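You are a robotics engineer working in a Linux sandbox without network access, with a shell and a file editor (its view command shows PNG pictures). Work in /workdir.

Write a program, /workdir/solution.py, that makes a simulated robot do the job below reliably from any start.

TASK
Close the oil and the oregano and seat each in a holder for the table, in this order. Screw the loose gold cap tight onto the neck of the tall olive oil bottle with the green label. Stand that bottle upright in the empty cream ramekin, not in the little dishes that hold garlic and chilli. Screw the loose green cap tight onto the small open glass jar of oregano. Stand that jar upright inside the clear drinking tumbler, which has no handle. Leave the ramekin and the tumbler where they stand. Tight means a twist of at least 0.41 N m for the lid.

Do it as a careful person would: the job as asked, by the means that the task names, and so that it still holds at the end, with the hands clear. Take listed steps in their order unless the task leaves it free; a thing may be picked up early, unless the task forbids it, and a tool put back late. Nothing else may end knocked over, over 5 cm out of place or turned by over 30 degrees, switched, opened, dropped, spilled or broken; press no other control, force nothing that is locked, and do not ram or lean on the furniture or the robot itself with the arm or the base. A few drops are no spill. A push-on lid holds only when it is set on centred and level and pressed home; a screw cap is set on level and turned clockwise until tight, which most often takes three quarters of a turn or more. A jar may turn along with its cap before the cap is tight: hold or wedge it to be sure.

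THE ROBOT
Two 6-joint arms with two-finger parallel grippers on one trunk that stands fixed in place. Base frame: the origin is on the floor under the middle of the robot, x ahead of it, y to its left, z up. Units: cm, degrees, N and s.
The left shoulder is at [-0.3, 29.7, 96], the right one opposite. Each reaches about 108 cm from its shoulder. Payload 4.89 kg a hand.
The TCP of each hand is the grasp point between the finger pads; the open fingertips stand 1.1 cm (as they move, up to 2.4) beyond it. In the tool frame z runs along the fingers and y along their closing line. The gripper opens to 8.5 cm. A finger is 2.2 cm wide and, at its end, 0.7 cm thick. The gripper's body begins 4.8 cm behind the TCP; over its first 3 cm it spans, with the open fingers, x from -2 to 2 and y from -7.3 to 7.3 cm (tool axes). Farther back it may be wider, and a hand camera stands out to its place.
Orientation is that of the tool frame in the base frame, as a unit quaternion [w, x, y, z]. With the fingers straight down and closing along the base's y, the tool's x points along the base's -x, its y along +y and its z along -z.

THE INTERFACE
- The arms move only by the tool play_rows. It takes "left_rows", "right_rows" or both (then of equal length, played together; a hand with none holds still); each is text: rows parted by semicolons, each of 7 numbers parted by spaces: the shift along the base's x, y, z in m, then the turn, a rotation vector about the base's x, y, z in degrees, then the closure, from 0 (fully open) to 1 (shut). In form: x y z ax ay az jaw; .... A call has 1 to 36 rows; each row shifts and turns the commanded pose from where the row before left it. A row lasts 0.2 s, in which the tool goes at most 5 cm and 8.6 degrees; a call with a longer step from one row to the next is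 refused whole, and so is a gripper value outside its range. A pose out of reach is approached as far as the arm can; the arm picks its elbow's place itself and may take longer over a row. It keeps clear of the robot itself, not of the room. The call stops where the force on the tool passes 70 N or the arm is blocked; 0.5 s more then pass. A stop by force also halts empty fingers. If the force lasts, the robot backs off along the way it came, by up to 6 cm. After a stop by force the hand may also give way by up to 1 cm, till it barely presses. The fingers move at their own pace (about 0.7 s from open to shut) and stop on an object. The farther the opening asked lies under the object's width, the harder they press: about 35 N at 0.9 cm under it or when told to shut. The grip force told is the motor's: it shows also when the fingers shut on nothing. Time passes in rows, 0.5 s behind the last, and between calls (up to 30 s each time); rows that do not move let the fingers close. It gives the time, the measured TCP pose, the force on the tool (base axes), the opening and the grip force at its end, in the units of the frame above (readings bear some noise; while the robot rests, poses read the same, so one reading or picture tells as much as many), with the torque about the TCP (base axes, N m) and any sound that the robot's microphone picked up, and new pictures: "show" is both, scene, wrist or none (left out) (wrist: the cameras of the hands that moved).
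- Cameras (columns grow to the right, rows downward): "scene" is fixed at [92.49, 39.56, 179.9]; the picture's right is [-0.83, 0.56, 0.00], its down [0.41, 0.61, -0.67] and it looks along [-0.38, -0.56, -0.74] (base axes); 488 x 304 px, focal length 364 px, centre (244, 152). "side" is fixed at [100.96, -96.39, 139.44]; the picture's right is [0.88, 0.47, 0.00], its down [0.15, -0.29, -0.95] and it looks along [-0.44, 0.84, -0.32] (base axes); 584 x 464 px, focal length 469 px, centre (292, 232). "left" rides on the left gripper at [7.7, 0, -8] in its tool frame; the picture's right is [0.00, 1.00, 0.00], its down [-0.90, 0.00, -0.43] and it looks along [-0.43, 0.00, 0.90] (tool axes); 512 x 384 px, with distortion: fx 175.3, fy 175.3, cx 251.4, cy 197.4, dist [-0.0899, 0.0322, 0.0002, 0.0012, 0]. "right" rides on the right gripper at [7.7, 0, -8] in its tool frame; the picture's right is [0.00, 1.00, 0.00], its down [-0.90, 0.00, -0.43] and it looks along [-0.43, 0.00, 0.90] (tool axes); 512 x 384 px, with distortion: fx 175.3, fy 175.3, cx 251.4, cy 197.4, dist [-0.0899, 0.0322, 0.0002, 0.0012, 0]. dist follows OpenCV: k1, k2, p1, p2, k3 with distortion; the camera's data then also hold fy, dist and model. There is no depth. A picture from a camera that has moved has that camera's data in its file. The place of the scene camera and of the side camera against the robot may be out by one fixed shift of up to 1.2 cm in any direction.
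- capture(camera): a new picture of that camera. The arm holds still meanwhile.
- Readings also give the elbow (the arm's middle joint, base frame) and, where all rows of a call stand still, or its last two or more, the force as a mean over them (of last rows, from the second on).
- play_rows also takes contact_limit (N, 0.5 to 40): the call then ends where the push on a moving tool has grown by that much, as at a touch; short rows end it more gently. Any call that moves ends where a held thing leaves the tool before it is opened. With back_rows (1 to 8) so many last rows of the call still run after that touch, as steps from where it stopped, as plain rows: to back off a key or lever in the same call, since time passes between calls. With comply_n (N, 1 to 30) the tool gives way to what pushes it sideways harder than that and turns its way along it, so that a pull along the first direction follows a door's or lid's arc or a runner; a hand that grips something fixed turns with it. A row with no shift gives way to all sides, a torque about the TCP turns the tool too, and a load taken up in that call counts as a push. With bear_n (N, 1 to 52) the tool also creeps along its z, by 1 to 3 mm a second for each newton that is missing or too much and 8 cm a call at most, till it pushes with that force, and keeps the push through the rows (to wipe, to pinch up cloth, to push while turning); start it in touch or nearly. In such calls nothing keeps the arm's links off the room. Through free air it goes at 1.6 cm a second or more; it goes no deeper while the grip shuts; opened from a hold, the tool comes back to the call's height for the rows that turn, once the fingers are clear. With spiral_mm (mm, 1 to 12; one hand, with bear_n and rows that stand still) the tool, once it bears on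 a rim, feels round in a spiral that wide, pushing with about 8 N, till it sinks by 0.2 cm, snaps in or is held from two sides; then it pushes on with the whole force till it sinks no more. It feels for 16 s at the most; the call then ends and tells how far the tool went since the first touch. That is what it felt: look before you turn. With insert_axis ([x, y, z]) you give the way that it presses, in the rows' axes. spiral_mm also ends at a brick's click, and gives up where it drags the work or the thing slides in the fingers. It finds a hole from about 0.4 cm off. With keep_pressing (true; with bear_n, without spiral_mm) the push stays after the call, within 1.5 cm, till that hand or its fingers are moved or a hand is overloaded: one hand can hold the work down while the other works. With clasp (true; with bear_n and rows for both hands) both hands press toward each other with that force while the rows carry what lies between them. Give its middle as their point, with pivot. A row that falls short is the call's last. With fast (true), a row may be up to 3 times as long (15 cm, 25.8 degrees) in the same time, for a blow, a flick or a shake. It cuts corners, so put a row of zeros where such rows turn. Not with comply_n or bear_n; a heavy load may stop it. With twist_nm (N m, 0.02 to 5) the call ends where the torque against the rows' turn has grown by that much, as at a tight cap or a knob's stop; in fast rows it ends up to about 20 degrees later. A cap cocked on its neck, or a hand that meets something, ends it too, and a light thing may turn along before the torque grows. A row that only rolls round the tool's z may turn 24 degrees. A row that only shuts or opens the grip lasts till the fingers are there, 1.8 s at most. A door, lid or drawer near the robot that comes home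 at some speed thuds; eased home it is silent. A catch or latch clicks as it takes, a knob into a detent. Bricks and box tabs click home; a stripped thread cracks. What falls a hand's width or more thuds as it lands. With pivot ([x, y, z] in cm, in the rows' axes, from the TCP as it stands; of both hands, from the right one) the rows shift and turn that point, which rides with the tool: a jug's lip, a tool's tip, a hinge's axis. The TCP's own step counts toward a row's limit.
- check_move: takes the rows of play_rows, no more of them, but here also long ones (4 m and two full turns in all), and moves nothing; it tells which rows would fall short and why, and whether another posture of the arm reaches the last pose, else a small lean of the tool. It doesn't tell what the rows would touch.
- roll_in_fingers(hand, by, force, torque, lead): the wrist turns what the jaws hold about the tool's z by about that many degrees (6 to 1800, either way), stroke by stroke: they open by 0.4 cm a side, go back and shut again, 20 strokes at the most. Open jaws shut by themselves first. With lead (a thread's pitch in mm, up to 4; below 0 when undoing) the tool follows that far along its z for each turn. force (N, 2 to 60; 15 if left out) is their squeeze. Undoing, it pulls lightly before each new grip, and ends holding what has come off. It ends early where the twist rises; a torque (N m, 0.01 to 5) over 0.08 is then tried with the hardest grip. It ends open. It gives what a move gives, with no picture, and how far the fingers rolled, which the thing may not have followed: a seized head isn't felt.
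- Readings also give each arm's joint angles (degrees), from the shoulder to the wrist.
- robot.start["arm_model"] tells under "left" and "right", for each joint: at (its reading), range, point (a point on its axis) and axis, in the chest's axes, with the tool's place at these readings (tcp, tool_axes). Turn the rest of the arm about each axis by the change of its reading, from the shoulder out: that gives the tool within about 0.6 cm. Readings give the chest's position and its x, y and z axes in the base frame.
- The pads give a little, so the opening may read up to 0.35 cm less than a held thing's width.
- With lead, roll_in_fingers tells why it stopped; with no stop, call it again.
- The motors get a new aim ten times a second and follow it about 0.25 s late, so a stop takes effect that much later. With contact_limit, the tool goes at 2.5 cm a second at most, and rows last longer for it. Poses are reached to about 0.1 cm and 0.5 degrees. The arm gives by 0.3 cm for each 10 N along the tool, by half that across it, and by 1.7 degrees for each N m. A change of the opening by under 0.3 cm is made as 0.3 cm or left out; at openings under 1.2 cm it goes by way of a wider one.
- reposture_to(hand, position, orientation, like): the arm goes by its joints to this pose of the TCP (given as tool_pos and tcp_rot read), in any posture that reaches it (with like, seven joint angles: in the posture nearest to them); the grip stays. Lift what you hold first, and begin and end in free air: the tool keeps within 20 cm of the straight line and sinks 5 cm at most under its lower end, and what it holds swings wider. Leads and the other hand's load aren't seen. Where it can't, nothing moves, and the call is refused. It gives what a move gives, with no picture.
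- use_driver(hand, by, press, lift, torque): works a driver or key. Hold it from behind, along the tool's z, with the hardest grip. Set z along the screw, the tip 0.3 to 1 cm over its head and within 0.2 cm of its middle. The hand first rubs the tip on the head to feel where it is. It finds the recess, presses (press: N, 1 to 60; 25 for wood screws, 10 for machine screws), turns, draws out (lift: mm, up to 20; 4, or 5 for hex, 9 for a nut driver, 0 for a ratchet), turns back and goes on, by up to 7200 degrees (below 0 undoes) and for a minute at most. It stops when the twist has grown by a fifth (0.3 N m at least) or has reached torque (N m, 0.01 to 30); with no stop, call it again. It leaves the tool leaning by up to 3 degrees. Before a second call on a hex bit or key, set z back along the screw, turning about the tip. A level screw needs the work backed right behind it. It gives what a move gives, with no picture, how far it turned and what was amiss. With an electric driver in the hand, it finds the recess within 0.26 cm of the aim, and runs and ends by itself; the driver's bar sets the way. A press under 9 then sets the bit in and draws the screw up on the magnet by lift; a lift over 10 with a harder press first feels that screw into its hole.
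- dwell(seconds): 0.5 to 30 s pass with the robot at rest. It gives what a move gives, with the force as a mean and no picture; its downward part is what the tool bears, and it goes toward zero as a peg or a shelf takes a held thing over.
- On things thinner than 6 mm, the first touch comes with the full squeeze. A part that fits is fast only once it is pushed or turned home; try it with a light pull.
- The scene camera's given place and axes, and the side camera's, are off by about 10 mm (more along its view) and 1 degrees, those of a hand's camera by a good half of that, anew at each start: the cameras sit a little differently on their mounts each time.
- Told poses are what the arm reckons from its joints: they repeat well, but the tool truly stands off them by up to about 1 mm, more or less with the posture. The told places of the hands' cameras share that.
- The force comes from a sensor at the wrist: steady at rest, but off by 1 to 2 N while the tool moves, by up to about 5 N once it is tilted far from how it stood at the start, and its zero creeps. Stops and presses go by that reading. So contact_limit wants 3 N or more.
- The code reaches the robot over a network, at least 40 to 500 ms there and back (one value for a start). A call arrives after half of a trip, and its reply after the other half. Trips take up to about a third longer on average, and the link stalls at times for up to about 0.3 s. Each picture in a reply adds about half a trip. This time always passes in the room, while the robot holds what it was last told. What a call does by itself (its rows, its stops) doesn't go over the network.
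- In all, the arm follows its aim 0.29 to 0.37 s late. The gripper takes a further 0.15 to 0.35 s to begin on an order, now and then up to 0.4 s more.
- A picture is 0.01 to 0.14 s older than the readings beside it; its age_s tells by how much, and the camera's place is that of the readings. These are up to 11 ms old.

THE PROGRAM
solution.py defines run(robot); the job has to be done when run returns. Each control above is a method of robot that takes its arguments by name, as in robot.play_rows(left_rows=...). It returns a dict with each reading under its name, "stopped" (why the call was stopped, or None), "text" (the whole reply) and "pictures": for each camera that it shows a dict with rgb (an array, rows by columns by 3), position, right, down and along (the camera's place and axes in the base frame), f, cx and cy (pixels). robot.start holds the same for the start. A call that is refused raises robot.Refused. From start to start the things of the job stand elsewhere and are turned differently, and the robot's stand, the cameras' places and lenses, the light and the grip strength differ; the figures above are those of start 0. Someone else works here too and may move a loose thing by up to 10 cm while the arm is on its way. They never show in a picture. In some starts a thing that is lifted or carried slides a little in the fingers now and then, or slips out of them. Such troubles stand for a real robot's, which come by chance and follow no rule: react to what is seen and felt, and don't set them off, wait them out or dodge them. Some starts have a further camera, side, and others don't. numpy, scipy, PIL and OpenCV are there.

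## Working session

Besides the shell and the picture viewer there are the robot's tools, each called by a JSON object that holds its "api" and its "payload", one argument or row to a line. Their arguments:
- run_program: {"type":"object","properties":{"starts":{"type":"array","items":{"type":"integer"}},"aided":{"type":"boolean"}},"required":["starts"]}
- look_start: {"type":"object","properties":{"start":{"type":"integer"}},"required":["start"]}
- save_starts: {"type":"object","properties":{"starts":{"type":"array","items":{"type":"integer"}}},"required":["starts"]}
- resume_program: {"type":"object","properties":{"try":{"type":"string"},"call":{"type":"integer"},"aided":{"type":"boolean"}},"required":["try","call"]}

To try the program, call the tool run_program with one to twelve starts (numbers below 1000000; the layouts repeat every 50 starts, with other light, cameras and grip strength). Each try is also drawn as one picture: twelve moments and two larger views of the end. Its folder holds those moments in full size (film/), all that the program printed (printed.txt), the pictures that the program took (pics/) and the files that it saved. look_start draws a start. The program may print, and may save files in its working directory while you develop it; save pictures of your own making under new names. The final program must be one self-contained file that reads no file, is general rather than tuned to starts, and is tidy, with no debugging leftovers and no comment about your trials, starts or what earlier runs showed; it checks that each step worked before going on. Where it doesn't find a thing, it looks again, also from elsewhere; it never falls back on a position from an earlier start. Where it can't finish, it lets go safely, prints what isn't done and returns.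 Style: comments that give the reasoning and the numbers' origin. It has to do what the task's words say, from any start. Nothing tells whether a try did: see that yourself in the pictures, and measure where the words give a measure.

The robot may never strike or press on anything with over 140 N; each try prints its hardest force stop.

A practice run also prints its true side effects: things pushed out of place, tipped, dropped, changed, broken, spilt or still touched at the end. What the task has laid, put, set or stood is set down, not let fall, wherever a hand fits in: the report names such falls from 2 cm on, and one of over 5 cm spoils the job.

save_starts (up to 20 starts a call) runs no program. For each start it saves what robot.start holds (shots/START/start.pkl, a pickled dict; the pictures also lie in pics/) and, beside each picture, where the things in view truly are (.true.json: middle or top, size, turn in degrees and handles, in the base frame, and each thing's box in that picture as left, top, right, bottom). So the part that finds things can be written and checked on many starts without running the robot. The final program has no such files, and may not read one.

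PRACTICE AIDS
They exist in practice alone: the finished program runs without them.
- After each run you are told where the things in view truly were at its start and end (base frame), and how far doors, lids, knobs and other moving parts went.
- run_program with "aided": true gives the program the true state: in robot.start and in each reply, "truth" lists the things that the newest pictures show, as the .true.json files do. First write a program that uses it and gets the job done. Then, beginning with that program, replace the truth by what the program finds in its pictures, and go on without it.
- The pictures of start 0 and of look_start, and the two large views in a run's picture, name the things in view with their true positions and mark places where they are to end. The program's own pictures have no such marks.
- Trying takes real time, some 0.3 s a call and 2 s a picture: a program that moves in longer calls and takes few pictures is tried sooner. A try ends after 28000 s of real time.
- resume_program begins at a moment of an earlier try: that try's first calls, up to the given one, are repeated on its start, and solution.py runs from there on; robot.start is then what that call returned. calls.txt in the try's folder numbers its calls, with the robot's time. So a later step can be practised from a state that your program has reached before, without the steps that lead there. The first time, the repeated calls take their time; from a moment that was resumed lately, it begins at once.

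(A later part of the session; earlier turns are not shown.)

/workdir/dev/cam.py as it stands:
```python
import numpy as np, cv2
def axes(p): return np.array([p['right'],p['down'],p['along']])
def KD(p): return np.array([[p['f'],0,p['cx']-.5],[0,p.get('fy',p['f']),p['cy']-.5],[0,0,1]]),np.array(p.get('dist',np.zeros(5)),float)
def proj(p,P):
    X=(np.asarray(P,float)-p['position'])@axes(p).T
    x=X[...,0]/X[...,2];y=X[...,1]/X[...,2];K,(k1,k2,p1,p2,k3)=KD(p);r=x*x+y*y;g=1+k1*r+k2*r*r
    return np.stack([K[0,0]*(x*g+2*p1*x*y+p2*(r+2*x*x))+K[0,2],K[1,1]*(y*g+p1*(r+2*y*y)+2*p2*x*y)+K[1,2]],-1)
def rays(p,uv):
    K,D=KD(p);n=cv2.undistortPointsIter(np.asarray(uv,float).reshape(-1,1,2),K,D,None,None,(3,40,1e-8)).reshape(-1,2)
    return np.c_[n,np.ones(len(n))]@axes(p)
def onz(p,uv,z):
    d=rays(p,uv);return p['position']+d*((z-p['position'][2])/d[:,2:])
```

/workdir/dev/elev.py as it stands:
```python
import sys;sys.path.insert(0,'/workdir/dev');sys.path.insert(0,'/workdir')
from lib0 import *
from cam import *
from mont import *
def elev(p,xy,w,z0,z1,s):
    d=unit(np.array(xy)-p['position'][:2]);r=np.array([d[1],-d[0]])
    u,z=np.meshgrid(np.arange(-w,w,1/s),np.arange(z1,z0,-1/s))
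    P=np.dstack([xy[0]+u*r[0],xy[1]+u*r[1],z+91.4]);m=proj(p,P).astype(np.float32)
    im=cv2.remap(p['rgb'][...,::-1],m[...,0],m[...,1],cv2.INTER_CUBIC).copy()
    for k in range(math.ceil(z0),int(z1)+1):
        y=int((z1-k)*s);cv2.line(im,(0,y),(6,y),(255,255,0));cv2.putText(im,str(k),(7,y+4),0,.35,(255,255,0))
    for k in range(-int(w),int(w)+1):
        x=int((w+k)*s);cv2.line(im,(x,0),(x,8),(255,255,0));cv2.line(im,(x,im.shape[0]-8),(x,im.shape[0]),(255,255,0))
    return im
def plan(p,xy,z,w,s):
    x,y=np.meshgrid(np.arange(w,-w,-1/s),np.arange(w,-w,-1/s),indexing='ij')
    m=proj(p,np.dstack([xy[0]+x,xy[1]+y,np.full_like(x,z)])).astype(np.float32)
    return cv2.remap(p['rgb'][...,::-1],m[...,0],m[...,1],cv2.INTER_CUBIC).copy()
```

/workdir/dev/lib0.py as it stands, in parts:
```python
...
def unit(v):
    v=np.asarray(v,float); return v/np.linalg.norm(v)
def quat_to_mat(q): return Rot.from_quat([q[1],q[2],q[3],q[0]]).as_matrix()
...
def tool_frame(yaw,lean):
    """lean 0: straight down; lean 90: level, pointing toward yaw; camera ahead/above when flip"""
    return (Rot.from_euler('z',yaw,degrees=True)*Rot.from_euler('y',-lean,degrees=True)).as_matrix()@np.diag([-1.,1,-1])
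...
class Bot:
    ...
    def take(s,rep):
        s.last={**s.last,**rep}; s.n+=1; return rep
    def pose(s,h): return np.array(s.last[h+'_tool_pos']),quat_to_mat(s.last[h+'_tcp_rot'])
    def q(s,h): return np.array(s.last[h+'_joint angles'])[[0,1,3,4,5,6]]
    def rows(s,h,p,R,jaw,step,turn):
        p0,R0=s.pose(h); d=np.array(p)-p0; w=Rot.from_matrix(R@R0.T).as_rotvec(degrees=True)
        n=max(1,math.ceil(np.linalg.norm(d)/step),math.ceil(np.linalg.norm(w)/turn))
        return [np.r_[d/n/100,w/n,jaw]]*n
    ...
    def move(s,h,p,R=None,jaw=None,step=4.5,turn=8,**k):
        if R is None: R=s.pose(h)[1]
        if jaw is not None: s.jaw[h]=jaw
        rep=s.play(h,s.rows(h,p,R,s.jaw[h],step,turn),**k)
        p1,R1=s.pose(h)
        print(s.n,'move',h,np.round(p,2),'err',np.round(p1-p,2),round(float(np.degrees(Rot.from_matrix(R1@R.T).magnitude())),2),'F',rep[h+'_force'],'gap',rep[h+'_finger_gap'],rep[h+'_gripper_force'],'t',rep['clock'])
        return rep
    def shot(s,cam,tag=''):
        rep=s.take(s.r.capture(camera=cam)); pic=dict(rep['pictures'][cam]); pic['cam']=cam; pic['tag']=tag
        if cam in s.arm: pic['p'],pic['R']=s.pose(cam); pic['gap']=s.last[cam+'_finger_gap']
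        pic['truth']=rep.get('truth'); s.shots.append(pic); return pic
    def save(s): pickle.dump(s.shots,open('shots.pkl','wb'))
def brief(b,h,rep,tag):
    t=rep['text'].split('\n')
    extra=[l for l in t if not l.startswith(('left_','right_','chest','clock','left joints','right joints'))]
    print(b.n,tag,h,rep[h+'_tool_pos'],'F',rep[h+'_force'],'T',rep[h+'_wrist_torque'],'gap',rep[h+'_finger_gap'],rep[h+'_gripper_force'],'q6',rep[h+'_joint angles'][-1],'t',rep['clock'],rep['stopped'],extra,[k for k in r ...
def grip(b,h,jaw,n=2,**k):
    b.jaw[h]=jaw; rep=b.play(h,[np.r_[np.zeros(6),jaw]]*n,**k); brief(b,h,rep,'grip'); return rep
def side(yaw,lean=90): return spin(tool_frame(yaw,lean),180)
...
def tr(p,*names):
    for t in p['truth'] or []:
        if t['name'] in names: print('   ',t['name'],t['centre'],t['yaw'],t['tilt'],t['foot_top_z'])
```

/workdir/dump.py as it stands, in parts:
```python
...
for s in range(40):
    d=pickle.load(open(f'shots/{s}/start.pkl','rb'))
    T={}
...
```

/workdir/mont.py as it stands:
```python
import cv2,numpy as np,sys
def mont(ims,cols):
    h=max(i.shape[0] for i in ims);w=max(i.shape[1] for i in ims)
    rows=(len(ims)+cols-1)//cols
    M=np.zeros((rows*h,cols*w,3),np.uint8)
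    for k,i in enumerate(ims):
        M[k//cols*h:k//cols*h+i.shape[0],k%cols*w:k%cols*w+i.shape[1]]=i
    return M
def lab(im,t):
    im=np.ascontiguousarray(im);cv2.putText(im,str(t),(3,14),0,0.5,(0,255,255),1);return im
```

{"api": "resume_program", "payload": {
  "try": "005_start0",
  "call": 39,
  "aided": true
}}

```text
start 0: the program ran to its end; ended at 146 s after 8 calls; force stops 0; side effects: oil bottle is still touched; picture: runs/006_start0/film.png
truly, at the start (base frame, cm): olive oil bottle middle [77.4, 6.1, 105.8], turned 1.0 degrees; ramekin middle [64.8, 12.5, 93.7], turned -22.0 degrees; spice jar middle [72.4, -11.0, 96.4], turned 18.0 degrees; tumbler middle [78.5, -51.4, 96.0], turned 171.0 degrees
truly, at the end (base frame, cm): olive oil bottle middle [64.1, 0.2, 105.8], turned -20.0 degrees; ramekin middle [64.8, 12.5, 93.7], turned -22.0 degrees; spice jar middle [72.4, -11.0, 96.4], turned 18.0 degrees; tumbler middle [78.5, -51.4, 96.0], turned 171.0 degrees; lid middle [64.0, 0.3, 119.6], turned -12.0 degrees; lid middle [65.0, -15.0, 92.3], turned -90.0 degrees; chopping board middle [94.7, 1.0, 92.0], turned -87.0 degrees; lemon middle [96.0, 11.0, 95.4], turned -60.0 degrees; garlic bulb middle [99.5, 0.0, 95.2], turned -90.0 degrees; chilli dish middle [88.5, -33.0, 93.7], turned -90.0 degrees; fettuccine nest middle [100.3, -22.5, 93.7], turned 10.0 degrees; top drawer middle [85.2, -27.9, 78.5], slid to 0.0 (shut 0.0, open 57.5)
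truly, parts that move: top drawer slides from 0 (shut) to 575 (open) mm: 0 at the start, 0 to 0 on the way, 0 at the end; back left burner knob turns from 0 (shut) to 165 (open) degrees: 0 at the start, 0 to 0 on the way, 0 at the end; second drawer slides from 0 (shut) to 575 (open) mm: 0 at the start, 0 to 0 on the way, 0 at the end
['stopped', 'text', 'clock', 'chest position', 'chest axes', 'taken', 'truth', 'pictures', 'arm_model']
1 move right [ 64.1   0.2 122.6] err [ 0.01 -0.03  0.03] 0.28 F [-0.1, 0.5, -1.0] gap 3.2 34.6 t 81.4
2 spiral right [64.02, 0.15, 120.76] F [-0.7, -1.5, 7.4] T [-0.25, -0.29, 0.03] gap 3.2 35.2 q6 26.6 t 100.2 None ['the right tool went since the first touch: [-0.06, -0.02, 0.0]'] ['the right tool went since the first touch']
2  left [64.51, -0.12, 106.99] F [0.5, -0.1, -7.7] T [-0.02, -0.28, 0.14] gap 6.12 34.3 q6 -0.1 t 100.2 None ['the right tool went since the first touch: [-0.06, -0.02, 0.0]'] ['the right tool went since the first touch']
    olive oil bottle [64.1, 0.2, 105.8] -20.0 0 [91.4, 120.2]
    lid [64.0, 0.3, 119.9] -103.0 0 [118.9, 120.9]
    lid [65.0, -15.0, 92.3] -90.0 0 [91.4, 93.2]
4 roll right [64.11, 0.11, 120.57] F [0.0, -0.1, 0.2] T [0.03, -0.01, -0.01] gap 4.8 0.0 q6 55.0 t 129.5 the twist at the wrist rose to the torque asked for ['fingers rolled: 254.0', 'strokes: 4', 'stopped: the twist at the wrist rose to the torque asked for'] ['fingers rolled', 'strokes']
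4  left [64.52, -0.15, 107.0] F [0.1, -1.8, -7.1] T [-0.02, -0.31, 0.27] gap 6.12 34.4 q6 -0.1 t 129.5 the twist at the wrist rose to the torque asked for ['fingers rolled: 254.0', 'strokes: 4', 'stopped: the twist at the wrist rose to the torque asked for'] ['fingers rolled', 'strokes']
    olive oil bottle [64.1, 0.2, 105.8] -20.0 0 [91.4, 120.2]
    lid [64.0, 0.2, 119.6] -12.0 0 [118.6, 120.6]
    lid [65.0, -15.0, 92.3] -90.0 0 [91.4, 93.2]
6 roll right [64.1, 0.11, 120.55] F [-0.5, 0.4, -0.6] T [-0.05, -0.07, 0.0] gap 4.8 0.3 q6 61.1 t 144.3 the twist at the wrist rose to the torque asked for ['fingers rolled: 0.0', 'strokes: 2', 'stopped: the twist at the wrist rose to the torque asked for'] ['fingers rolled', 'strokes']
6  left [64.53, -0.14, 107.01] F [0.3, -2.1, -7.2] T [-0.08, -0.3, 0.28] gap 6.12 34.2 q6 0.0 t 144.3 the twist at the wrist rose to the torque asked for ['fingers rolled: 0.0', 'strokes: 2', 'stopped: the twist at the wrist rose to the torque asked for'] ['fingers rolled', 'strokes']
    olive oil bottle [64.1, 0.2, 105.8] -20.0 0 [91.4, 120.3]
    lid [64.0, 0.3, 119.6] -12.0 0 [118.6, 120.6]
    lid [65.0, -15.0, 92.3] -90.0 0 [91.4, 93.2]
```

```bash
cd /workdir; cat > dev/e5.py <<'E'
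def run(robot):
    b=Bot(robot); L,R='left','right'; b.jaw={L:1,R:.3}
    D=tool_frame(0,0)
    b.move(R,[64.1,0.2,125],D); b.move(R,[58,-25,122],D)
    o=np.array([.4,-.35,0])
    b.move(L,[64.5,-.15,113],step=2)
    for dx,dy in ((0,0),(.3,0),(.6,0),(0,.5)):
        c=np.array([64.8+dx,12.5+dy,0])+o
        b.move(L,c+[0,0,112.6],step=2)
        rep=b.move(L,c+[0,0,107],step=.3,contact_limit=5); brief(b,L,rep,'down')
        tr(b.shot(L),'olive oil bottle','ramekin')
        b.move(L,c+[0,0,112.6],step=2)
    c=np.array([64.8,12.5,0])+o
    b.move(L,c+[0,0,112.6],step=2)
    rep=b.move(L,c+[0,0,107],step=.3,contact_limit=8); brief(b,L,rep,'down')
    grip(b,L,0)
    p,Q=b.pose(L); b.move(L,p-10*Q[:,2]); tr(b.shot(L),'olive oil bottle','ramekin')
    b.move(L,[48,2,108],side(-20))
    b.move(R,[72.4,-11,108],D,jaw=.2); b.move(R,[72.4,-11,102],D,step=2)
    grip(b,R,1); b.move(R,[72.4,-11,103.5],D); b.shot(R)
    b.move(R,[64,-6,103.5],D,step=2)
    rep=b.move(R,[64,-6,101],D,step=.2,contact_limit=4); brief(b,R,rep,'down')
    grip(b,R,.2); b.move(R,[64,-6,108],D); tr(b.shot(R),'spice jar','lid')
    b.move(R,[65,-15,108],D);b.move(R,[65,-15,94],D,step=3); grip(b,R,1); b.move(R,[65,-20,108],D);tr(b.shot(R),'spice jar','lid')
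    Q=side(-15,87); c=np.array([64,-6,95.6])
    b.move(L,c-10*Q[:,2],Q);b.shot(L); b.move(L,c,Q,step=2); grip(b,L,1); tr(b.shot(L),'spice jar','lid')
    b.shot('side')
    b.save()
E
cat dev/lib0.py dev/e5.py > solution.py; tail -3 runs/006_start0/calls.txt
```

```text
45 144.3 s roll_in_fingers
46 144.8 s capture
47 145.6 s capture
```

{"api": "resume_program", "payload": {
  "try": "006_start0",
  "call": 45,
  "aided": true
}}

```text
start 0: the program ran to its end; ended at 234 s after 46 calls; force stops 0; side effects: spice jar is still touched; spice jar/cap is still touched; picture: runs/007_start0/film.png
truly, at the start (base frame, cm): olive oil bottle middle [77.4, 6.1, 105.8], turned 1.0 degrees; ramekin middle [64.8, 12.5, 93.7], turned -22.0 degrees; spice jar middle [72.4, -11.0, 96.4], turned 18.0 degrees; tumbler middle [78.5, -51.4, 96.0], turned 171.0 degrees
truly, at the end (base frame, cm): olive oil bottle middle [64.8, 12.4, 106.6], turned -20.0 degrees; ramekin middle [64.9, 12.3, 93.7], turned -21.0 degrees; spice jar middle [64.1, -5.9, 96.4], turned 19.0 degrees; tumbler middle [78.5, -51.4, 96.0], turned 171.0 degrees; lid middle [64.9, -19.9, 106.3], turned -90.0 degrees; chilli dish middle [88.5, -33.0, 93.7], turned -90.0 degrees; lid middle [64.8, 12.4, 120.3], turned -12.0 degrees; chopping board middle [94.7, 1.0, 92.0], turned -87.0 degrees; garlic bulb middle [99.5, 0.0, 95.2], turned -90.0 degrees; lemon middle [96.0, 11.0, 95.4], turned -60.0 degrees; garlic dish middle [89.5, -45.0, 93.7], turned -90.0 degrees; fettuccine nest middle [100.3, -22.5, 93.7], turned 10.0 degrees; salt shaker middle [102.0, -37.5, 95.8], turned -90.0 degrees; blue plate middle [105.0, -22.5, 92.2], turned -90.0 degrees; fettuccine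 nest middle [107.3, -18.5, 93.7], turned -40.0 degrees
truly, parts that move: top drawer slides from 0 (shut) to 575 (open) mm: 0 at the start, 0 to 0 on the way, 0 at the end; second drawer slides from 0 (shut) to 575 (open) mm: 0 at the start, 0 to 0 on the way, 0 at the end
.8 0.0 t 199.6
28 grip right [72.33, -10.95, 102.03] F [-0.9, 0.2, -0.1] T [-0.08, -0.11, 0.0] gap 3.28 34.4 q6 14.5 t 202.0 None [] []
29 move right [ 72.4 -11.  103.5] err [ 0.   -0.01 -0.07] 0.51 F [-0.4, 0.8, -1.4] gap 3.28 35.2 t 203.4
31 move right [ 64.   -6.  103.5] err [ 0.08 -0.01  0.05] 0.16 F [0.5, 0.5, -1.1] gap 3.28 35.0 t 206.2
STOP right stopped in row 10 (right hand): the force on the tool changed by as much as was asked; the commanded pose now lies on the row's line, as far along as the tool got
32 move right [ 64  -6 101] err [-0.04 -0.04  1.03] 0.26 F [-0.6, 1.2, 0.0] gap 3.28 35.2 t 209.4
32 down right [63.96, -6.04, 102.03] F [-0.6, 1.2, 0.0] T [-0.11, -0.16, 0.01] gap 3.28 35.2 q6 20.5 t 209.4 stopped in row 10 (right hand): the force on the tool changed by as much as was asked; the commanded pose now lies on the row's line, as far along as the tool got ["stopped in row 10 (right hand): the force on the tool changed by as much as was asked; the commanded pose now lies on the row's line, as far along as the tool got"] ['stopped in row 10 (right hand)']
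33 grip right [63.96, -6.04, 102.03] F [-0.9, 0.9, -0.2] T [-0.13, -0.12, 0.01] gap 6.8 0.1 q6 20.5 t 211.5 None [] []
34 move right [ 64  -6 108] err [0.02 0.03 0.  ] 0.32 F [-0.3, 0.4, -1.2] gap 6.8 0.0 t 213.1
    spice jar [64.0, -6.1, 96.4] 18.0 0 [91.4, 101.4]
    lid [65.0, -15.0, 92.3] -90.0 0 [91.4, 93.2]
    lid [64.8, 12.4, 120.3] -12.0 0 [119.3, 121.3]
36 move right [ 65 -15 108] err [0.   0.01 0.02] 0.26 F [-0.8, 0.4, -1.4] gap 6.8 0.0 t 215.6
37 move right [ 65 -15  94] err [0.01 0.03 0.02] 0.34 F [-0.1, 0.7, -0.6] gap 6.8 0.1 t 217.8
38 grip right [65.02, -14.99, 94.01] F [-0.4, 0.5, -0.7] T [-0.08, -0.06, 0.0] gap 3.93 34.9 q6 12.7 t 220.7 None [] []
39 move right [ 65 -20 108] err [-0.05 -0.03  0.07] 0.11 F [-0.7, 0.4, -0.9] gap 3.93 34.4 t 222.6
    spice jar [64.0, -6.1, 96.4] 18.0 0 [91.4, 101.4]
    lid [65.0, -19.9, 106.3] -90.0 0 [105.4, 107.2]
    lid [64.8, 12.4, 120.3] -12.0 0 [119.3, 121.3]
41 move left [54.35 -3.42 96.12] err [ 0.03  0.04 -0.  ] 0.13 F [0.4, -1.7, -1.7] gap 8.48 0.1 t 225.6
43 move left [64.  -6.  95.6] err [-0.99  0.25 -0.26] 1.94 F [-23.5, 5.0, -2.4] gap 8.48 0.1 t 228.6
44 grip left [63.02, -5.76, 95.35] F [-21.5, 3.4, -1.1] T [0.07, 0.58, 0.71] gap 4.28 34.0 q6 1.8 t 231.6 None [] []
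    spice jar [64.1, -5.9, 96.4] 19.0 0 [91.4, 101.4]
    lid [64.9, -19.9, 106.3] -90.0 0 [105.4, 107.3]
    lid [64.8, 12.4, 120.3] -12.0 0 [119.3, 121.3]
```

```bash
cd /workdir; head -42 runs/007_start0/printed.txt | grep -E " down |olive|ramekin" | cut -c1-125; python3 -c "
from mont import *
import pickle
S=pickle.load(open('runs/007_start0/shots.pkl','rb'))
z=cv2.resize(S[-1]['rgb'][120:360,160:480,::-1],(512,384),interpolation=cv2.INTER_CUBIC)
f=cv2.imread('runs/007_start0/film.png')[600:1000,:640]
cv2.imwrite('v/a.png',mont([lab(S[i]['rgb'][...,::-1],i) for i in (0,4,5,8,9)]+[z],3))
"
```

```text
5 down left [65.24, 12.15, 107.8] F [-0.2, -2.0, -4.9] T [-0.04, -0.24, 0.28] gap 6.12 33.9 q6 -0.1 t 158.4 stopped in row 19
    olive oil bottle [64.8, 12.4, 106.6] -20.0 0 [92.2, 121.0]
    ramekin [64.8, 12.4, 93.7] -21.0 0 [91.4, 96.0]
9 down left [65.5, 12.12, 107.8] F [0.3, -2.2, -4.4] T [-0.01, -0.18, 0.26] gap 6.12 33.9 q6 -0.1 t 167.3 stopped in row 20 (
    olive oil bottle [65.1, 12.4, 106.6] -20.0 0 [92.2, 121.0]
    ramekin [65.0, 12.4, 93.7] -21.0 0 [91.4, 96.0]
13 down left [65.77, 12.17, 111.23] F [0.1, -2.6, -5.7] T [-0.09, -0.31, 0.32] gap 6.12 34.2 q6 0.0 t 173.9 stopped in row 7 
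    olive oil bottle [65.3, 12.5, 110.0] -20.0 0 [95.6, 124.5]
    ramekin [65.0, 12.4, 93.7] -21.0 0 [91.4, 96.0]
17 down left [65.21, 12.57, 111.31] F [0.4, -2.3, -5.4] T [-0.09, -0.37, 0.25] gap 6.12 33.7 q6 0.0 t 180.1 stopped in row 7 
    olive oil bottle [64.8, 12.9, 110.1] -20.0 0 [95.7, 124.5]
    ramekin [65.0, 12.4, 93.7] -21.0 0 [91.4, 96.0]
21 down left [65.22, 12.14, 107.8] F [-0.3, -2.5, -4.8] T [-0.03, -0.26, 0.36] gap 6.12 34.0 q6 -0.1 t 188.5 stopped in row 1
    olive oil bottle [64.8, 12.4, 106.6] -20.0 0 [92.2, 121.0]
    ramekin [64.9, 12.3, 93.7] -21.0 0 [91.4, 96.0]
```

View /workdir/v/a.png

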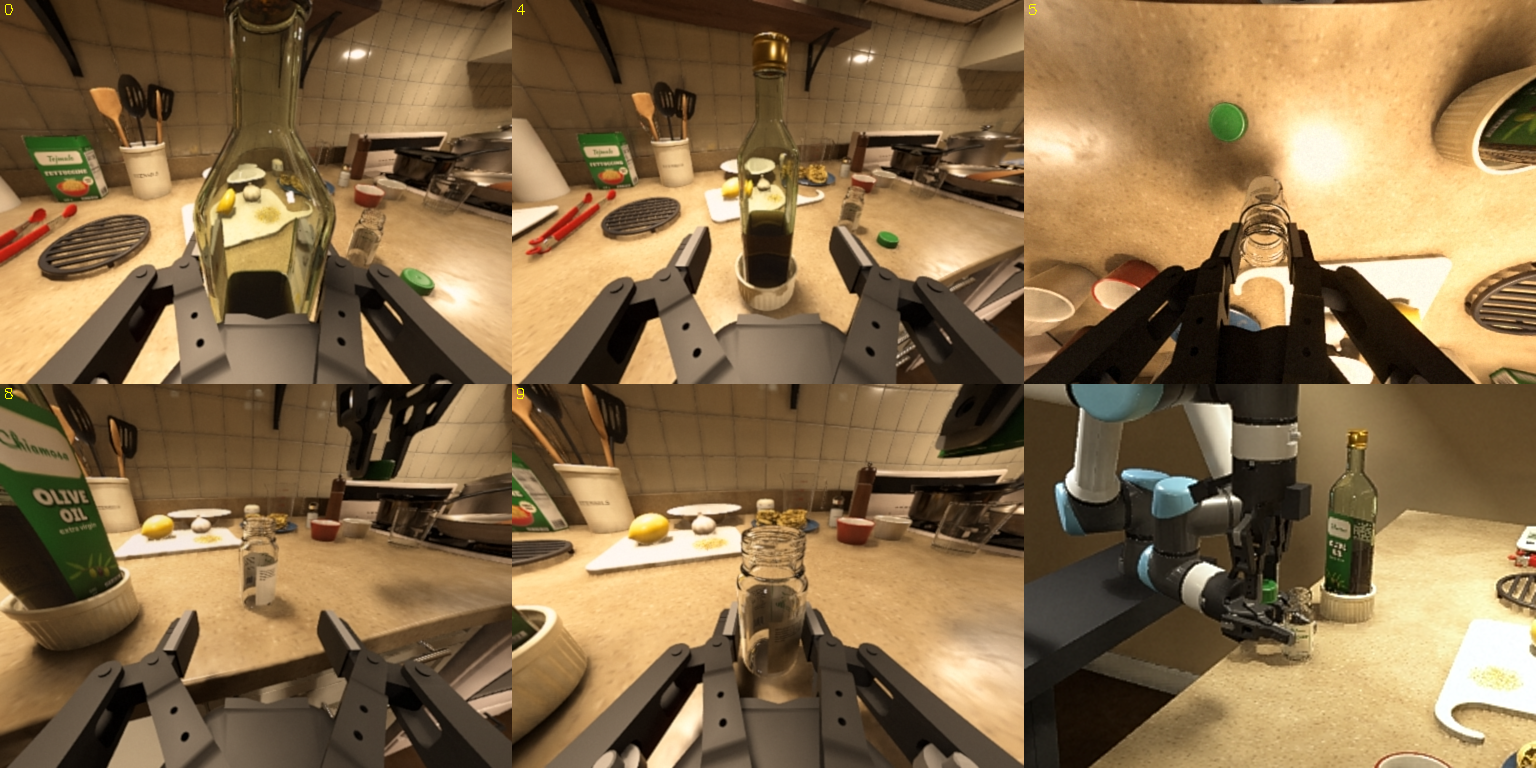

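```bash
cd /workdir; python3 - <<'E'
import sys;sys.path.insert(0,'/workdir/dev')
from elev import *
def hand(pic,p,R,ax,s=16):
    u,z=np.meshgrid(np.arange(-13,13,1/s),np.arange(-32,4,1/s))
    P=p+u[...,None]*R[:,ax]+z[...,None]*R[:,2];m=proj(pic,P).astype(np.float32)
    im=cv2.remap(pic['rgb'][...,::-1],m[...,0],m[...,1],cv2.INTER_CUBIC)
    im=(255*(im/255.)**.5).astype(np.uint8)
    for k in range(-32,4,2):
        y=int((k+32)*s);cv2.line(im,(0,y),(6,y),(255,255,0));cv2.putText(im,str(k),(7,y+4),0,.35,(255,255,0))
    for k in range(-12,13,2):
        x=int((13+k)*s);cv2.line(im,(x,0),(x,8),(255,255,0));cv2.putText(im,str(k),(x-8,20),0,.35,(255,255,0))
    return im
c=[]
for s in range(40):
    d=pickle.load(open(f'shots/{s}/start.pkl','rb'))
    for h in ('left','right'):
        p=np.array(d[h+'_tool_pos']);R=quat_to_mat(d[h+'_tcp_rot']);pic=d['pictures']['side']
        v=p-12*R[:,2]-pic['position'];uv=proj(pic,p-15*R[:,2])
        if 50<uv[0]<530 and uv[1]>0: c.append((-abs(unit(v)@R[:,1]),np.linalg.norm(v),s,h,pic,p,R))
c.sort(key=lambda t:t[0]);print([t[:4] for t in c[:6]])
S=pickle.load(open('runs/007_start0/shots.pkl','rb'))
cv2.imwrite('v/a.png',np.hstack([hand(*t[4:],0) for t in c[:2]]+[hand(S[-1],np.array([65,-20,108.]),tool_frame(0,0),0)]))
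E
```

```text
[(np.float64(-0.9998149777119949), np.float64(80.6298999186014), 7, 'right'), (np.float64(-0.9990484754070023), np.float64(103.80877660390763), 34, 'right'), (np.float64(-0.9979874391377224), np.float64(95.21561837504576), 31, 'right'), (np.float64(-0.997444258803922), np.float64(132.94107461842995), 12, 'left'), (np.float64(-0.9969993894922947), np.float64(73.52316777723877), 34, 'left'), (np.float64(-0.9959045465292535), np.float64(100.9936146496401), 12, 'right')]
```

View /workdir/v/a.png

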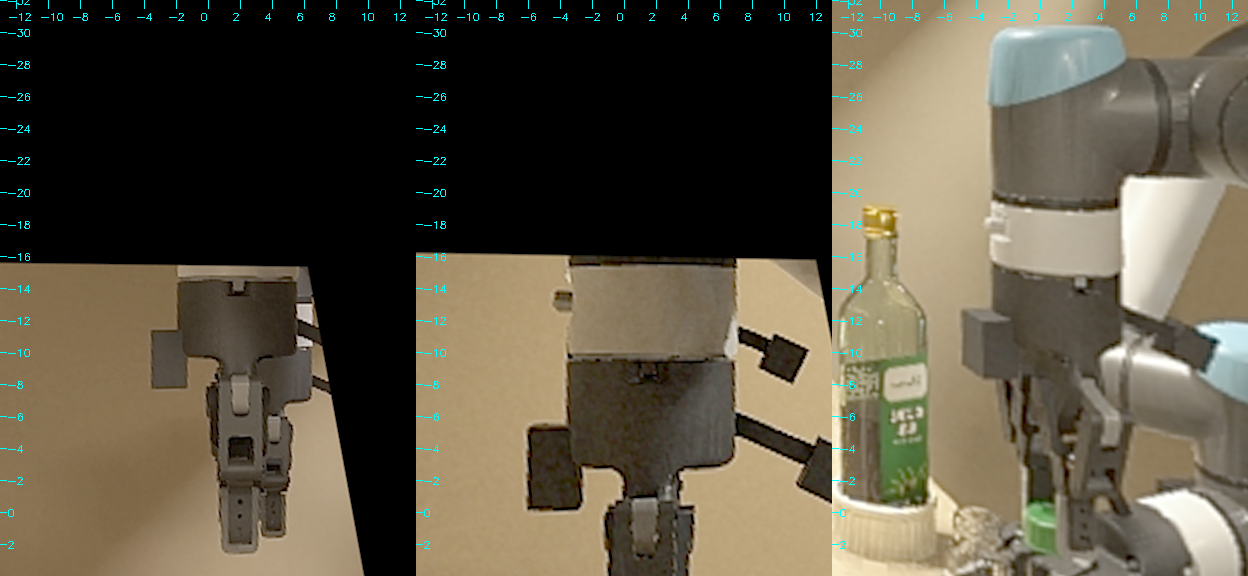

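```bash
cd /workdir; python3 - <<'E'
import sys;sys.path.insert(0,'/workdir/dev')
from elev import *
S=pickle.load(open('v/cal0.pkl','rb'))
np.set_printoptions(precision=0,suppress=True)
def tri(obs):
    A=np.zeros((3,3));b=np.zeros(3)
    for p,uv in obs:
        d=unit(rays(p,[uv])[0]);M=np.eye(3)-np.outer(d,d);A+=M;b+=M@p['position']
    return np.linalg.solve(A,b)
for s in (1,6):
    d=pickle.load(open(f'shots/{s}/start.pkl','rb')); print(s,d['pictures']['side']['position'],d['pictures']['scene']['position'])
print([np.round(pickle.load(open(f'shots/{s}/start.pkl','rb'))['pictures']['scene']['position']).tolist() for s in (8,9,11)])
ims=[cv2.resize(S[i]['rgb'][:130,280:,::-1],None,fx=3,fy=3,interpolation=cv2.INTER_CUBIC) for i in (15,19)]
cv2.imwrite('v/a.png',np.hstack(ims))
print('bracket',tri([(S[16],(352,106)),(S[18],(357,82)),(S[17],(357,113))]))
for uv in ((400,18),(256,48),(256,22)): 
    d=rays(S[16],[uv])[0]; print([S[16]['position']+d*((x-S[16]['position'][0])/d[0]) for x in (104,122)])
E
cat > dev/e6.py <<'E'
SURVEY=[((46,15,126),10,35),((64,15,126),35,15),((70,24,126),0,5),((66,32,125),-50,8),((64,45,125),60,15),((47,45,123),-10,40)]
def both(b,tl,tr_):
    rl=b.rows('left',*tl,0,4.5,8);rr=b.rows('right',*tr_,0,4.5,8);n=max(len(rl),len(rr))
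    f=lambda r:';'.join([' '.join(f'{v:.6f}' for v in r[0]*len(r)/n)]*n+['0 0 0 0 0 0 0']*2)
    rep=b.take(b.r.play_rows(left_rows=f(rl),right_rows=f(rr)))
    e=[np.linalg.norm(b.pose(h)[0]-t[0]) for h,t in (('left',tl),('right',tr_))]
    if rep['stopped'] or max(e)>.3: print(rep['stopped'],e)
def run(robot):
    b=Bot(robot)
    for (x,y,z),yaw,lean in SURVEY:
        both(b,([x,y,z],tool_frame(-yaw,lean)),([x,-y,z],tool_frame(yaw,lean)))
        b.shot('left');b.shot('right')
    b.save()
E
cat dev/lib0.py dev/e6.py > solution.py
```

```text
1 [  3. 103. 141.] [ 49.  61. 176.]
6 [ -7.  71. 133.] [ 97.  75. 167.]
[[48.0, -87.0, 193.0], [117.0, 54.0, 180.0], [51.0, -84.0, 210.0]]
bracket [132. -35. 127.]
[array([104., -26., 143.]), array([122., -38., 150.])]
[array([104.,   6., 138.]), array([122.,   5., 143.])]
[array([104.,   6., 142.]), array([122.,   5., 149.])]
```

View /workdir/v/a.png

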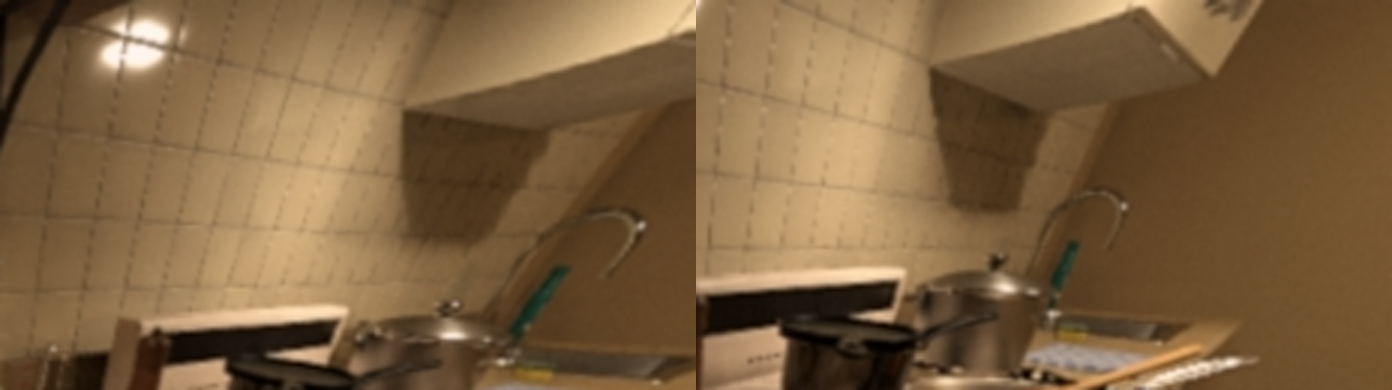

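```bash
cd /workdir; python3 - <<'E'
import sys;sys.path.insert(0,'/workdir/dev')
from elev import *
ims=[]
for s in (1,6):
    p=pickle.load(open(f'shots/{s}/start.pkl','rb'))['pictures']['side']
    im=cv2.resize(p['rgb'][:130,:,::-1],None,fx=2,fy=2,interpolation=cv2.INTER_CUBIC);im=(255*(im/255.)**.6).astype(np.uint8)
    ims.append(im)
p=pickle.load(open(f'shots/1/start.pkl','rb'))['pictures']['side']
for uv in ((158,22),(300,48),(350,25),(190,78)):
    d=rays(p,[uv])[0];print(uv,[np.round(p['position']+d*((x-p['position'][0])/d[0])) for x in (80,105,122)])
cv2.imwrite('v/a.png',np.vstack(ims))
E
```

```text
(158, 22) [array([ 80.,  11., 154.]), array([105., -19., 158.]), array([122., -39., 161.])]
(300, 48) [array([ 80., -43., 153.]), array([105., -90., 157.]), array([ 122., -122.,  160.])]
(350, 25) [array([ 80., -73., 162.]), array([ 105., -130.,  168.]), array([ 122., -169.,  173.])]
(190, 78) [array([ 80.,   2., 145.]), array([105., -30., 146.]), array([122., -52., 147.])]
```

View /workdir/v/a.png

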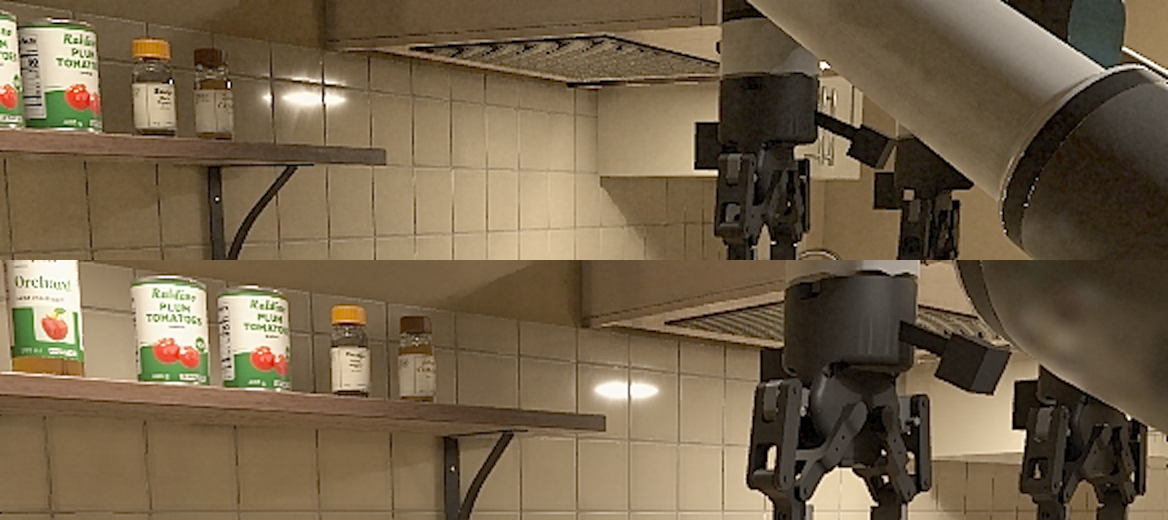

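{"api": "run_program", "payload": {
  "starts": [1,2,3,4,5,6,7,8,9,10,11,12],
  "aided": true
}}

```text
start 1: the program ran to its end; ended at 18 s after 18 calls; force stops 0; side effects: none; picture: runs/008_start1/film.png
truly, at the start (base frame, cm): olive oil bottle middle [72.8, -0.9, 105.8], turned -141.0 degrees; ramekin middle [69.9, 23.1, 93.7], turned 155.0 degrees; spice jar middle [65.1, -22.0, 96.4], turned -14.0 degrees; tumbler middle [71.8, -34.5, 96.0], turned 105.0 degrees
truly, at the end (base frame, cm): olive oil bottle middle [72.8, -0.9, 105.8], turned -141.0 degrees; ramekin middle [69.9, 23.1, 93.7], turned 155.0 degrees; spice jar middle [65.1, -22.0, 96.4], turned -14.0 degrees; tumbler middle [71.8, -34.5, 96.0], turned 105.0 degrees; back left burner knob middle [55.2, -61.5, 83.8], turned to 0.0 degrees (shut 0.0, open 165.0)
truly, parts that move: kitchen scale tare button slides from 0 (shut) to 2 (open) mm: -0 at the start, -0 to -0 on the way, -0 at the end; back left burner knob turns from 0 (shut) to 165 (open) degrees: 0 at the start, 0 to 0 on the way, 0 at the end

start 2: the program ran to its end; ended at 25 s after 18 calls; force stops 0; side effects: none; picture: runs/008_start2/film.png
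truly, at the start (base frame, cm): olive oil bottle middle [69.1, 10.1, 105.8], turned -22.0 degrees; ramekin middle [86.6, 21.4, 93.7], turned 93.0 degrees; spice jar middle [67.7, -24.6, 96.4], turned 114.0 degrees; tumbler middle [77.0, -26.8, 96.0], turned -4.0 degrees
truly, at the end (base frame, cm): olive oil bottle middle [69.1, 10.1, 105.8], turned -22.0 degrees; ramekin middle [86.6, 21.4, 93.7], turned 93.0 degrees; spice jar middle [67.7, -24.6, 96.4], turned 114.0 degrees; tumbler middle [77.0, -26.8, 96.0], turned -4.0 degrees

start 3: the program ran to its end; ended at 19 s after 18 calls; force stops 0; side effects: none; picture: runs/008_start3/film.png
truly, at the start (base frame, cm): olive oil bottle middle [76.0, 0.7, 105.8], turned -109.0 degrees; ramekin middle [77.2, 45.0, 93.7], turned 170.0 degrees; spice jar middle [82.0, 9.4, 96.4], turned -35.0 degrees; tumbler middle [64.0, -31.1, 96.0], turned 173.0 degrees
truly, at the end (base frame, cm): olive oil bottle middle [76.0, 0.7, 105.8], turned -109.0 degrees; ramekin middle [77.2, 45.0, 93.7], turned 170.0 degrees; spice jar middle [82.0, 9.4, 96.4], turned -35.0 degrees; tumbler middle [64.0, -31.1, 96.0], turned 173.0 degrees; back left burner knob middle [60.2, -61.5, 83.8], turned to 0.0 degrees (shut 0.0, open 165.0)
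truly, parts that move: back left burner knob turns from 0 (shut) to 165 (open) degrees: 0 at the start, 0 to 0 on the way, 0 at the end

start 4: the program ran to its end; ended at 20 s after 18 calls; force stops 0; side effects: none; picture: runs/008_start4/film.png
truly, at the start (base frame, cm): olive oil bottle middle [70.9, 1.6, 105.8], turned 177.0 degrees; ramekin middle [72.8, 26.2, 93.7], turned 103.0 degrees; spice jar middle [80.8, -12.2, 96.4], turned 44.0 degrees; tumbler middle [66.2, -16.7, 96.0], turned -174.0 degrees
truly, at the end (base frame, cm): olive oil bottle middle [70.9, 1.6, 105.8], turned 177.0 degrees; ramekin middle [72.8, 26.2, 93.7], turned 103.0 degrees; spice jar middle [80.8, -12.2, 96.4], turned 44.0 degrees; tumbler middle [66.2, -16.7, 96.0], turned -174.0 degrees; back left burner knob middle [60.2, -56.5, 83.8], turned to 0.0 degrees (shut 0.0, open 165.0)
truly, parts that move: back left burner knob turns from 0 (shut) to 165 (open) degrees: 0 at the start, 0 to 0 on the way, 0 at the end

start 5: the program ran to its end; ended at 17 s after 18 calls; force stops 0; side effects: none; picture: runs/008_start5/film.png
truly, at the start (base frame, cm): olive oil bottle middle [75.6, -7.4, 105.8], turned 51.0 degrees; ramekin middle [72.9, 24.4, 93.7], turned 55.0 degrees; spice jar middle [74.1, -23.7, 96.4], turned 53.0 degrees; tumbler middle [77.0, -33.4, 96.0], turned -13.0 degrees
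truly, at the end (base frame, cm): olive oil bottle middle [75.6, -7.4, 105.8], turned 51.0 degrees; ramekin middle [72.9, 24.4, 93.7], turned 55.0 degrees; spice jar middle [74.1, -23.7, 96.4], turned 53.0 degrees; tumbler middle [77.0, -33.4, 96.0], turned -13.0 degrees; back left burner knob middle [55.3, -56.5, 83.8], turned to 0.0 degrees (shut 0.0, open 165.0); frying pan middle [67.9, -74.2, 97.8], turned -118.0 degrees; burner grate middle [72.2, -65.0, 92.2], turned -90.0 degrees
truly, parts that move: back left burner knob turns from 0 (shut) to 165 (open) degrees: 0 at the start, 0 to 0 on the way, 0 at the end

start 6: the program ran to its end; ended at 23 s after 18 calls; force stops 0; side effects: none; picture: runs/008_start6/film.png
truly, at the start (base frame, cm): olive oil bottle middle [66.8, 13.3, 105.8], turned 61.0 degrees; ramekin middle [74.1, 40.5, 93.7], turned 41.0 degrees; spice jar middle [67.5, -19.7, 96.4], turned -144.0 degrees; tumbler middle [74.1, -39.1, 96.0], turned 150.0 degrees
truly, at the end (base frame, cm): olive oil bottle middle [66.8, 13.3, 105.8], turned 61.0 degrees; ramekin middle [74.1, 40.5, 93.7], turned 41.0 degrees; spice jar middle [67.5, -19.7, 96.4], turned -144.0 degrees; tumbler middle [74.1, -39.1, 96.0], turned 150.0 degrees; back left burner knob middle [60.2, -61.5, 83.8], turned to 0.0 degrees (shut 0.0, open 165.0)
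truly, parts that move: back left burner knob turns from 0 (shut) to 165 (open) degrees: 0 at the start, 0 to 0 on the way, 0 at the end

start 7: the program ran to its end; ended at 20 s after 18 calls; force stops 0; side effects: none; picture: runs/008_start7/film.png
truly, at the start (base frame, cm): olive oil bottle middle [72.0, 22.8, 105.8], turned -77.0 degrees; ramekin middle [66.6, 33.5, 93.7], turned -23.0 degrees; spice jar middle [79.4, 12.2, 96.4], turned -165.0 degrees; tumbler middle [80.1, -43.9, 96.0], turned 82.0 degrees
truly, at the end (base frame, cm): olive oil bottle middle [72.0, 22.8, 105.8], turned -77.0 degrees; ramekin middle [66.6, 33.5, 93.7], turned -23.0 degrees; spice jar middle [79.4, 12.2, 96.4], turned -165.0 degrees; tumbler middle [80.1, -43.9, 96.0], turned 82.0 degrees; back left burner knob middle [60.3, -61.5, 83.8], turned to 0.0 degrees (shut 0.0, open 165.0)
truly, parts that move: back left burner knob turns from 0 (shut) to 165 (open) degrees: 0 at the start, 0 to 0 on the way, 0 at the end

start 8: the program ran to its end; ended at 18 s after 18 calls; force stops 0; side effects: none; picture: runs/008_start8/film.png
truly, at the start (base frame, cm): olive oil bottle middle [75.8, 11.7, 105.8], turned 67.0 degrees; ramekin middle [82.6, 43.3, 93.7], turned -107.0 degrees; spice jar middle [83.0, -8.1, 96.4], turned -68.0 degrees; tumbler middle [69.7, -19.8, 96.0], turned 144.0 degrees
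truly, at the end (base frame, cm): olive oil bottle middle [75.8, 11.7, 105.8], turned 67.0 degrees; ramekin middle [82.6, 43.3, 93.7], turned -107.0 degrees; spice jar middle [83.0, -8.1, 96.4], turned -68.0 degrees; tumbler middle [69.7, -19.8, 96.0], turned 144.0 degrees; back left burner knob middle [60.2, -56.5, 83.8], turned to 0.0 degrees (shut 0.0, open 165.0)
truly, parts that move: back left burner knob turns from 0 (shut) to 165 (open) degrees: 0 at the start, 0 to 0 on the way, 0 at the end

start 9: the program ran to its end; ended at 18 s after 18 calls; force stops 0; side effects: none; picture: runs/008_start9/film.png
truly, at the start (base frame, cm): olive oil bottle middle [78.1, 4.5, 105.8], turned 49.0 degrees; ramekin middle [76.9, 44.1, 93.7], turned 151.0 degrees; spice jar middle [57.6, 10.6, 96.4], turned 89.0 degrees; tumbler middle [78.7, -38.0, 96.0], turned 81.0 degrees
truly, at the end (base frame, cm): olive oil bottle middle [78.1, 4.5, 105.8], turned 49.0 degrees; ramekin middle [76.9, 44.1, 93.7], turned 151.0 degrees; spice jar middle [57.6, 10.6, 96.4], turned 89.0 degrees; tumbler middle [78.7, -38.0, 96.0], turned 81.0 degrees; back left burner knob middle [55.2, -56.5, 83.8], turned to 0.0 degrees (shut 0.0, open 165.0); frying pan middle [67.9, -74.2, 97.8], turned -118.0 degrees; burner grate middle [72.2, -65.0, 92.2], turned -90.0 degrees
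truly, parts that move: back left burner knob turns from 0 (shut) to 165 (open) degrees: 0 at the start, 0 to 0 on the way, 0 at the end

start 10: the program ran to its end; ended at 18 s after 18 calls; force stops 0; side effects: none; picture: runs/008_start10/film.png
truly, at the start (base frame, cm): olive oil bottle middle [70.3, 8.4, 105.8], turned -167.0 degrees; ramekin middle [76.6, 36.8, 93.7], turned -79.0 degrees; spice jar middle [65.0, -21.1, 96.4], turned -110.0 degrees; tumbler middle [63.1, -45.4, 96.0], turned 37.0 degrees
truly, at the end (base frame, cm): olive oil bottle middle [70.3, 8.4, 105.8], turned -167.0 degrees; ramekin middle [76.6, 36.8, 93.7], turned -79.0 degrees; spice jar middle [65.0, -21.1, 96.4], turned -110.0 degrees; tumbler middle [63.1, -45.4, 96.0], turned 37.0 degrees; back left burner knob middle [55.2, -61.5, 83.8], turned to 0.0 degrees (shut 0.0, open 165.0)
truly, parts that move: kitchen scale tare button slides from 0 (shut) to 2 (open) mm: -0 at the start, -0 to -0 on the way, -0 at the end; back left burner knob turns from 0 (shut) to 165 (open) degrees: 0 at the start, 0 to 0 on the way, 0 at the end

start 11: the program ran to its end; ended at 21 s after 18 calls; force stops 0; side effects: none; picture: runs/008_start11/film.png
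truly, at the start (base frame, cm): olive oil bottle middle [78.8, 31.2, 105.8], turned -22.0 degrees; ramekin middle [67.1, 37.9, 93.7], turned 86.0 degrees; spice jar middle [83.3, -1.8, 96.4], turned -49.0 degrees; tumbler middle [80.6, -23.4, 96.0], turned 156.0 degrees
truly, at the end (base frame, cm): olive oil bottle middle [78.8, 31.2, 105.8], turned -22.0 degrees; ramekin middle [67.1, 37.9, 93.7], turned 86.0 degrees; spice jar middle [83.3, -1.8, 96.4], turned -49.0 degrees; tumbler middle [80.6, -23.4, 96.0], turned 156.0 degrees; back left burner knob middle [60.3, -56.5, 83.8], turned to 0.0 degrees (shut 0.0, open 165.0)
truly, parts that move: back left burner knob turns from 0 (shut) to 165 (open) degrees: 0 at the start, 0 to 0 on the way, 0 at the end

start 12: the program ran to its end; ended at 19 s after 18 calls; force stops 0; side effects: none; picture: runs/008_start12/film.png
truly, at the start (base frame, cm): olive oil bottle middle [77.2, 2.4, 105.8], turned -115.0 degrees; ramekin middle [74.6, 44.9, 93.7], turned 132.0 degrees; spice jar middle [86.8, 0.0, 96.4], turned 47.0 degrees; tumbler middle [86.8, -26.4, 96.0], turned 75.0 degrees
truly, at the end (base frame, cm): olive oil bottle middle [77.2, 2.4, 105.8], turned -115.0 degrees; ramekin middle [74.6, 44.9, 93.7], turned 132.0 degrees; spice jar middle [86.8, 0.0, 96.4], turned 47.0 degrees; tumbler middle [86.8, -26.4, 96.0], turned 75.0 degrees; back left burner knob middle [65.2, -56.5, 83.8], turned to 0.0 degrees (shut 0.0, open 165.0)
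truly, parts that move: back left burner knob turns from 0 (shut) to 165 (open) degrees: 0 at the start, 0 to 0 on the way, 0 at the end
```

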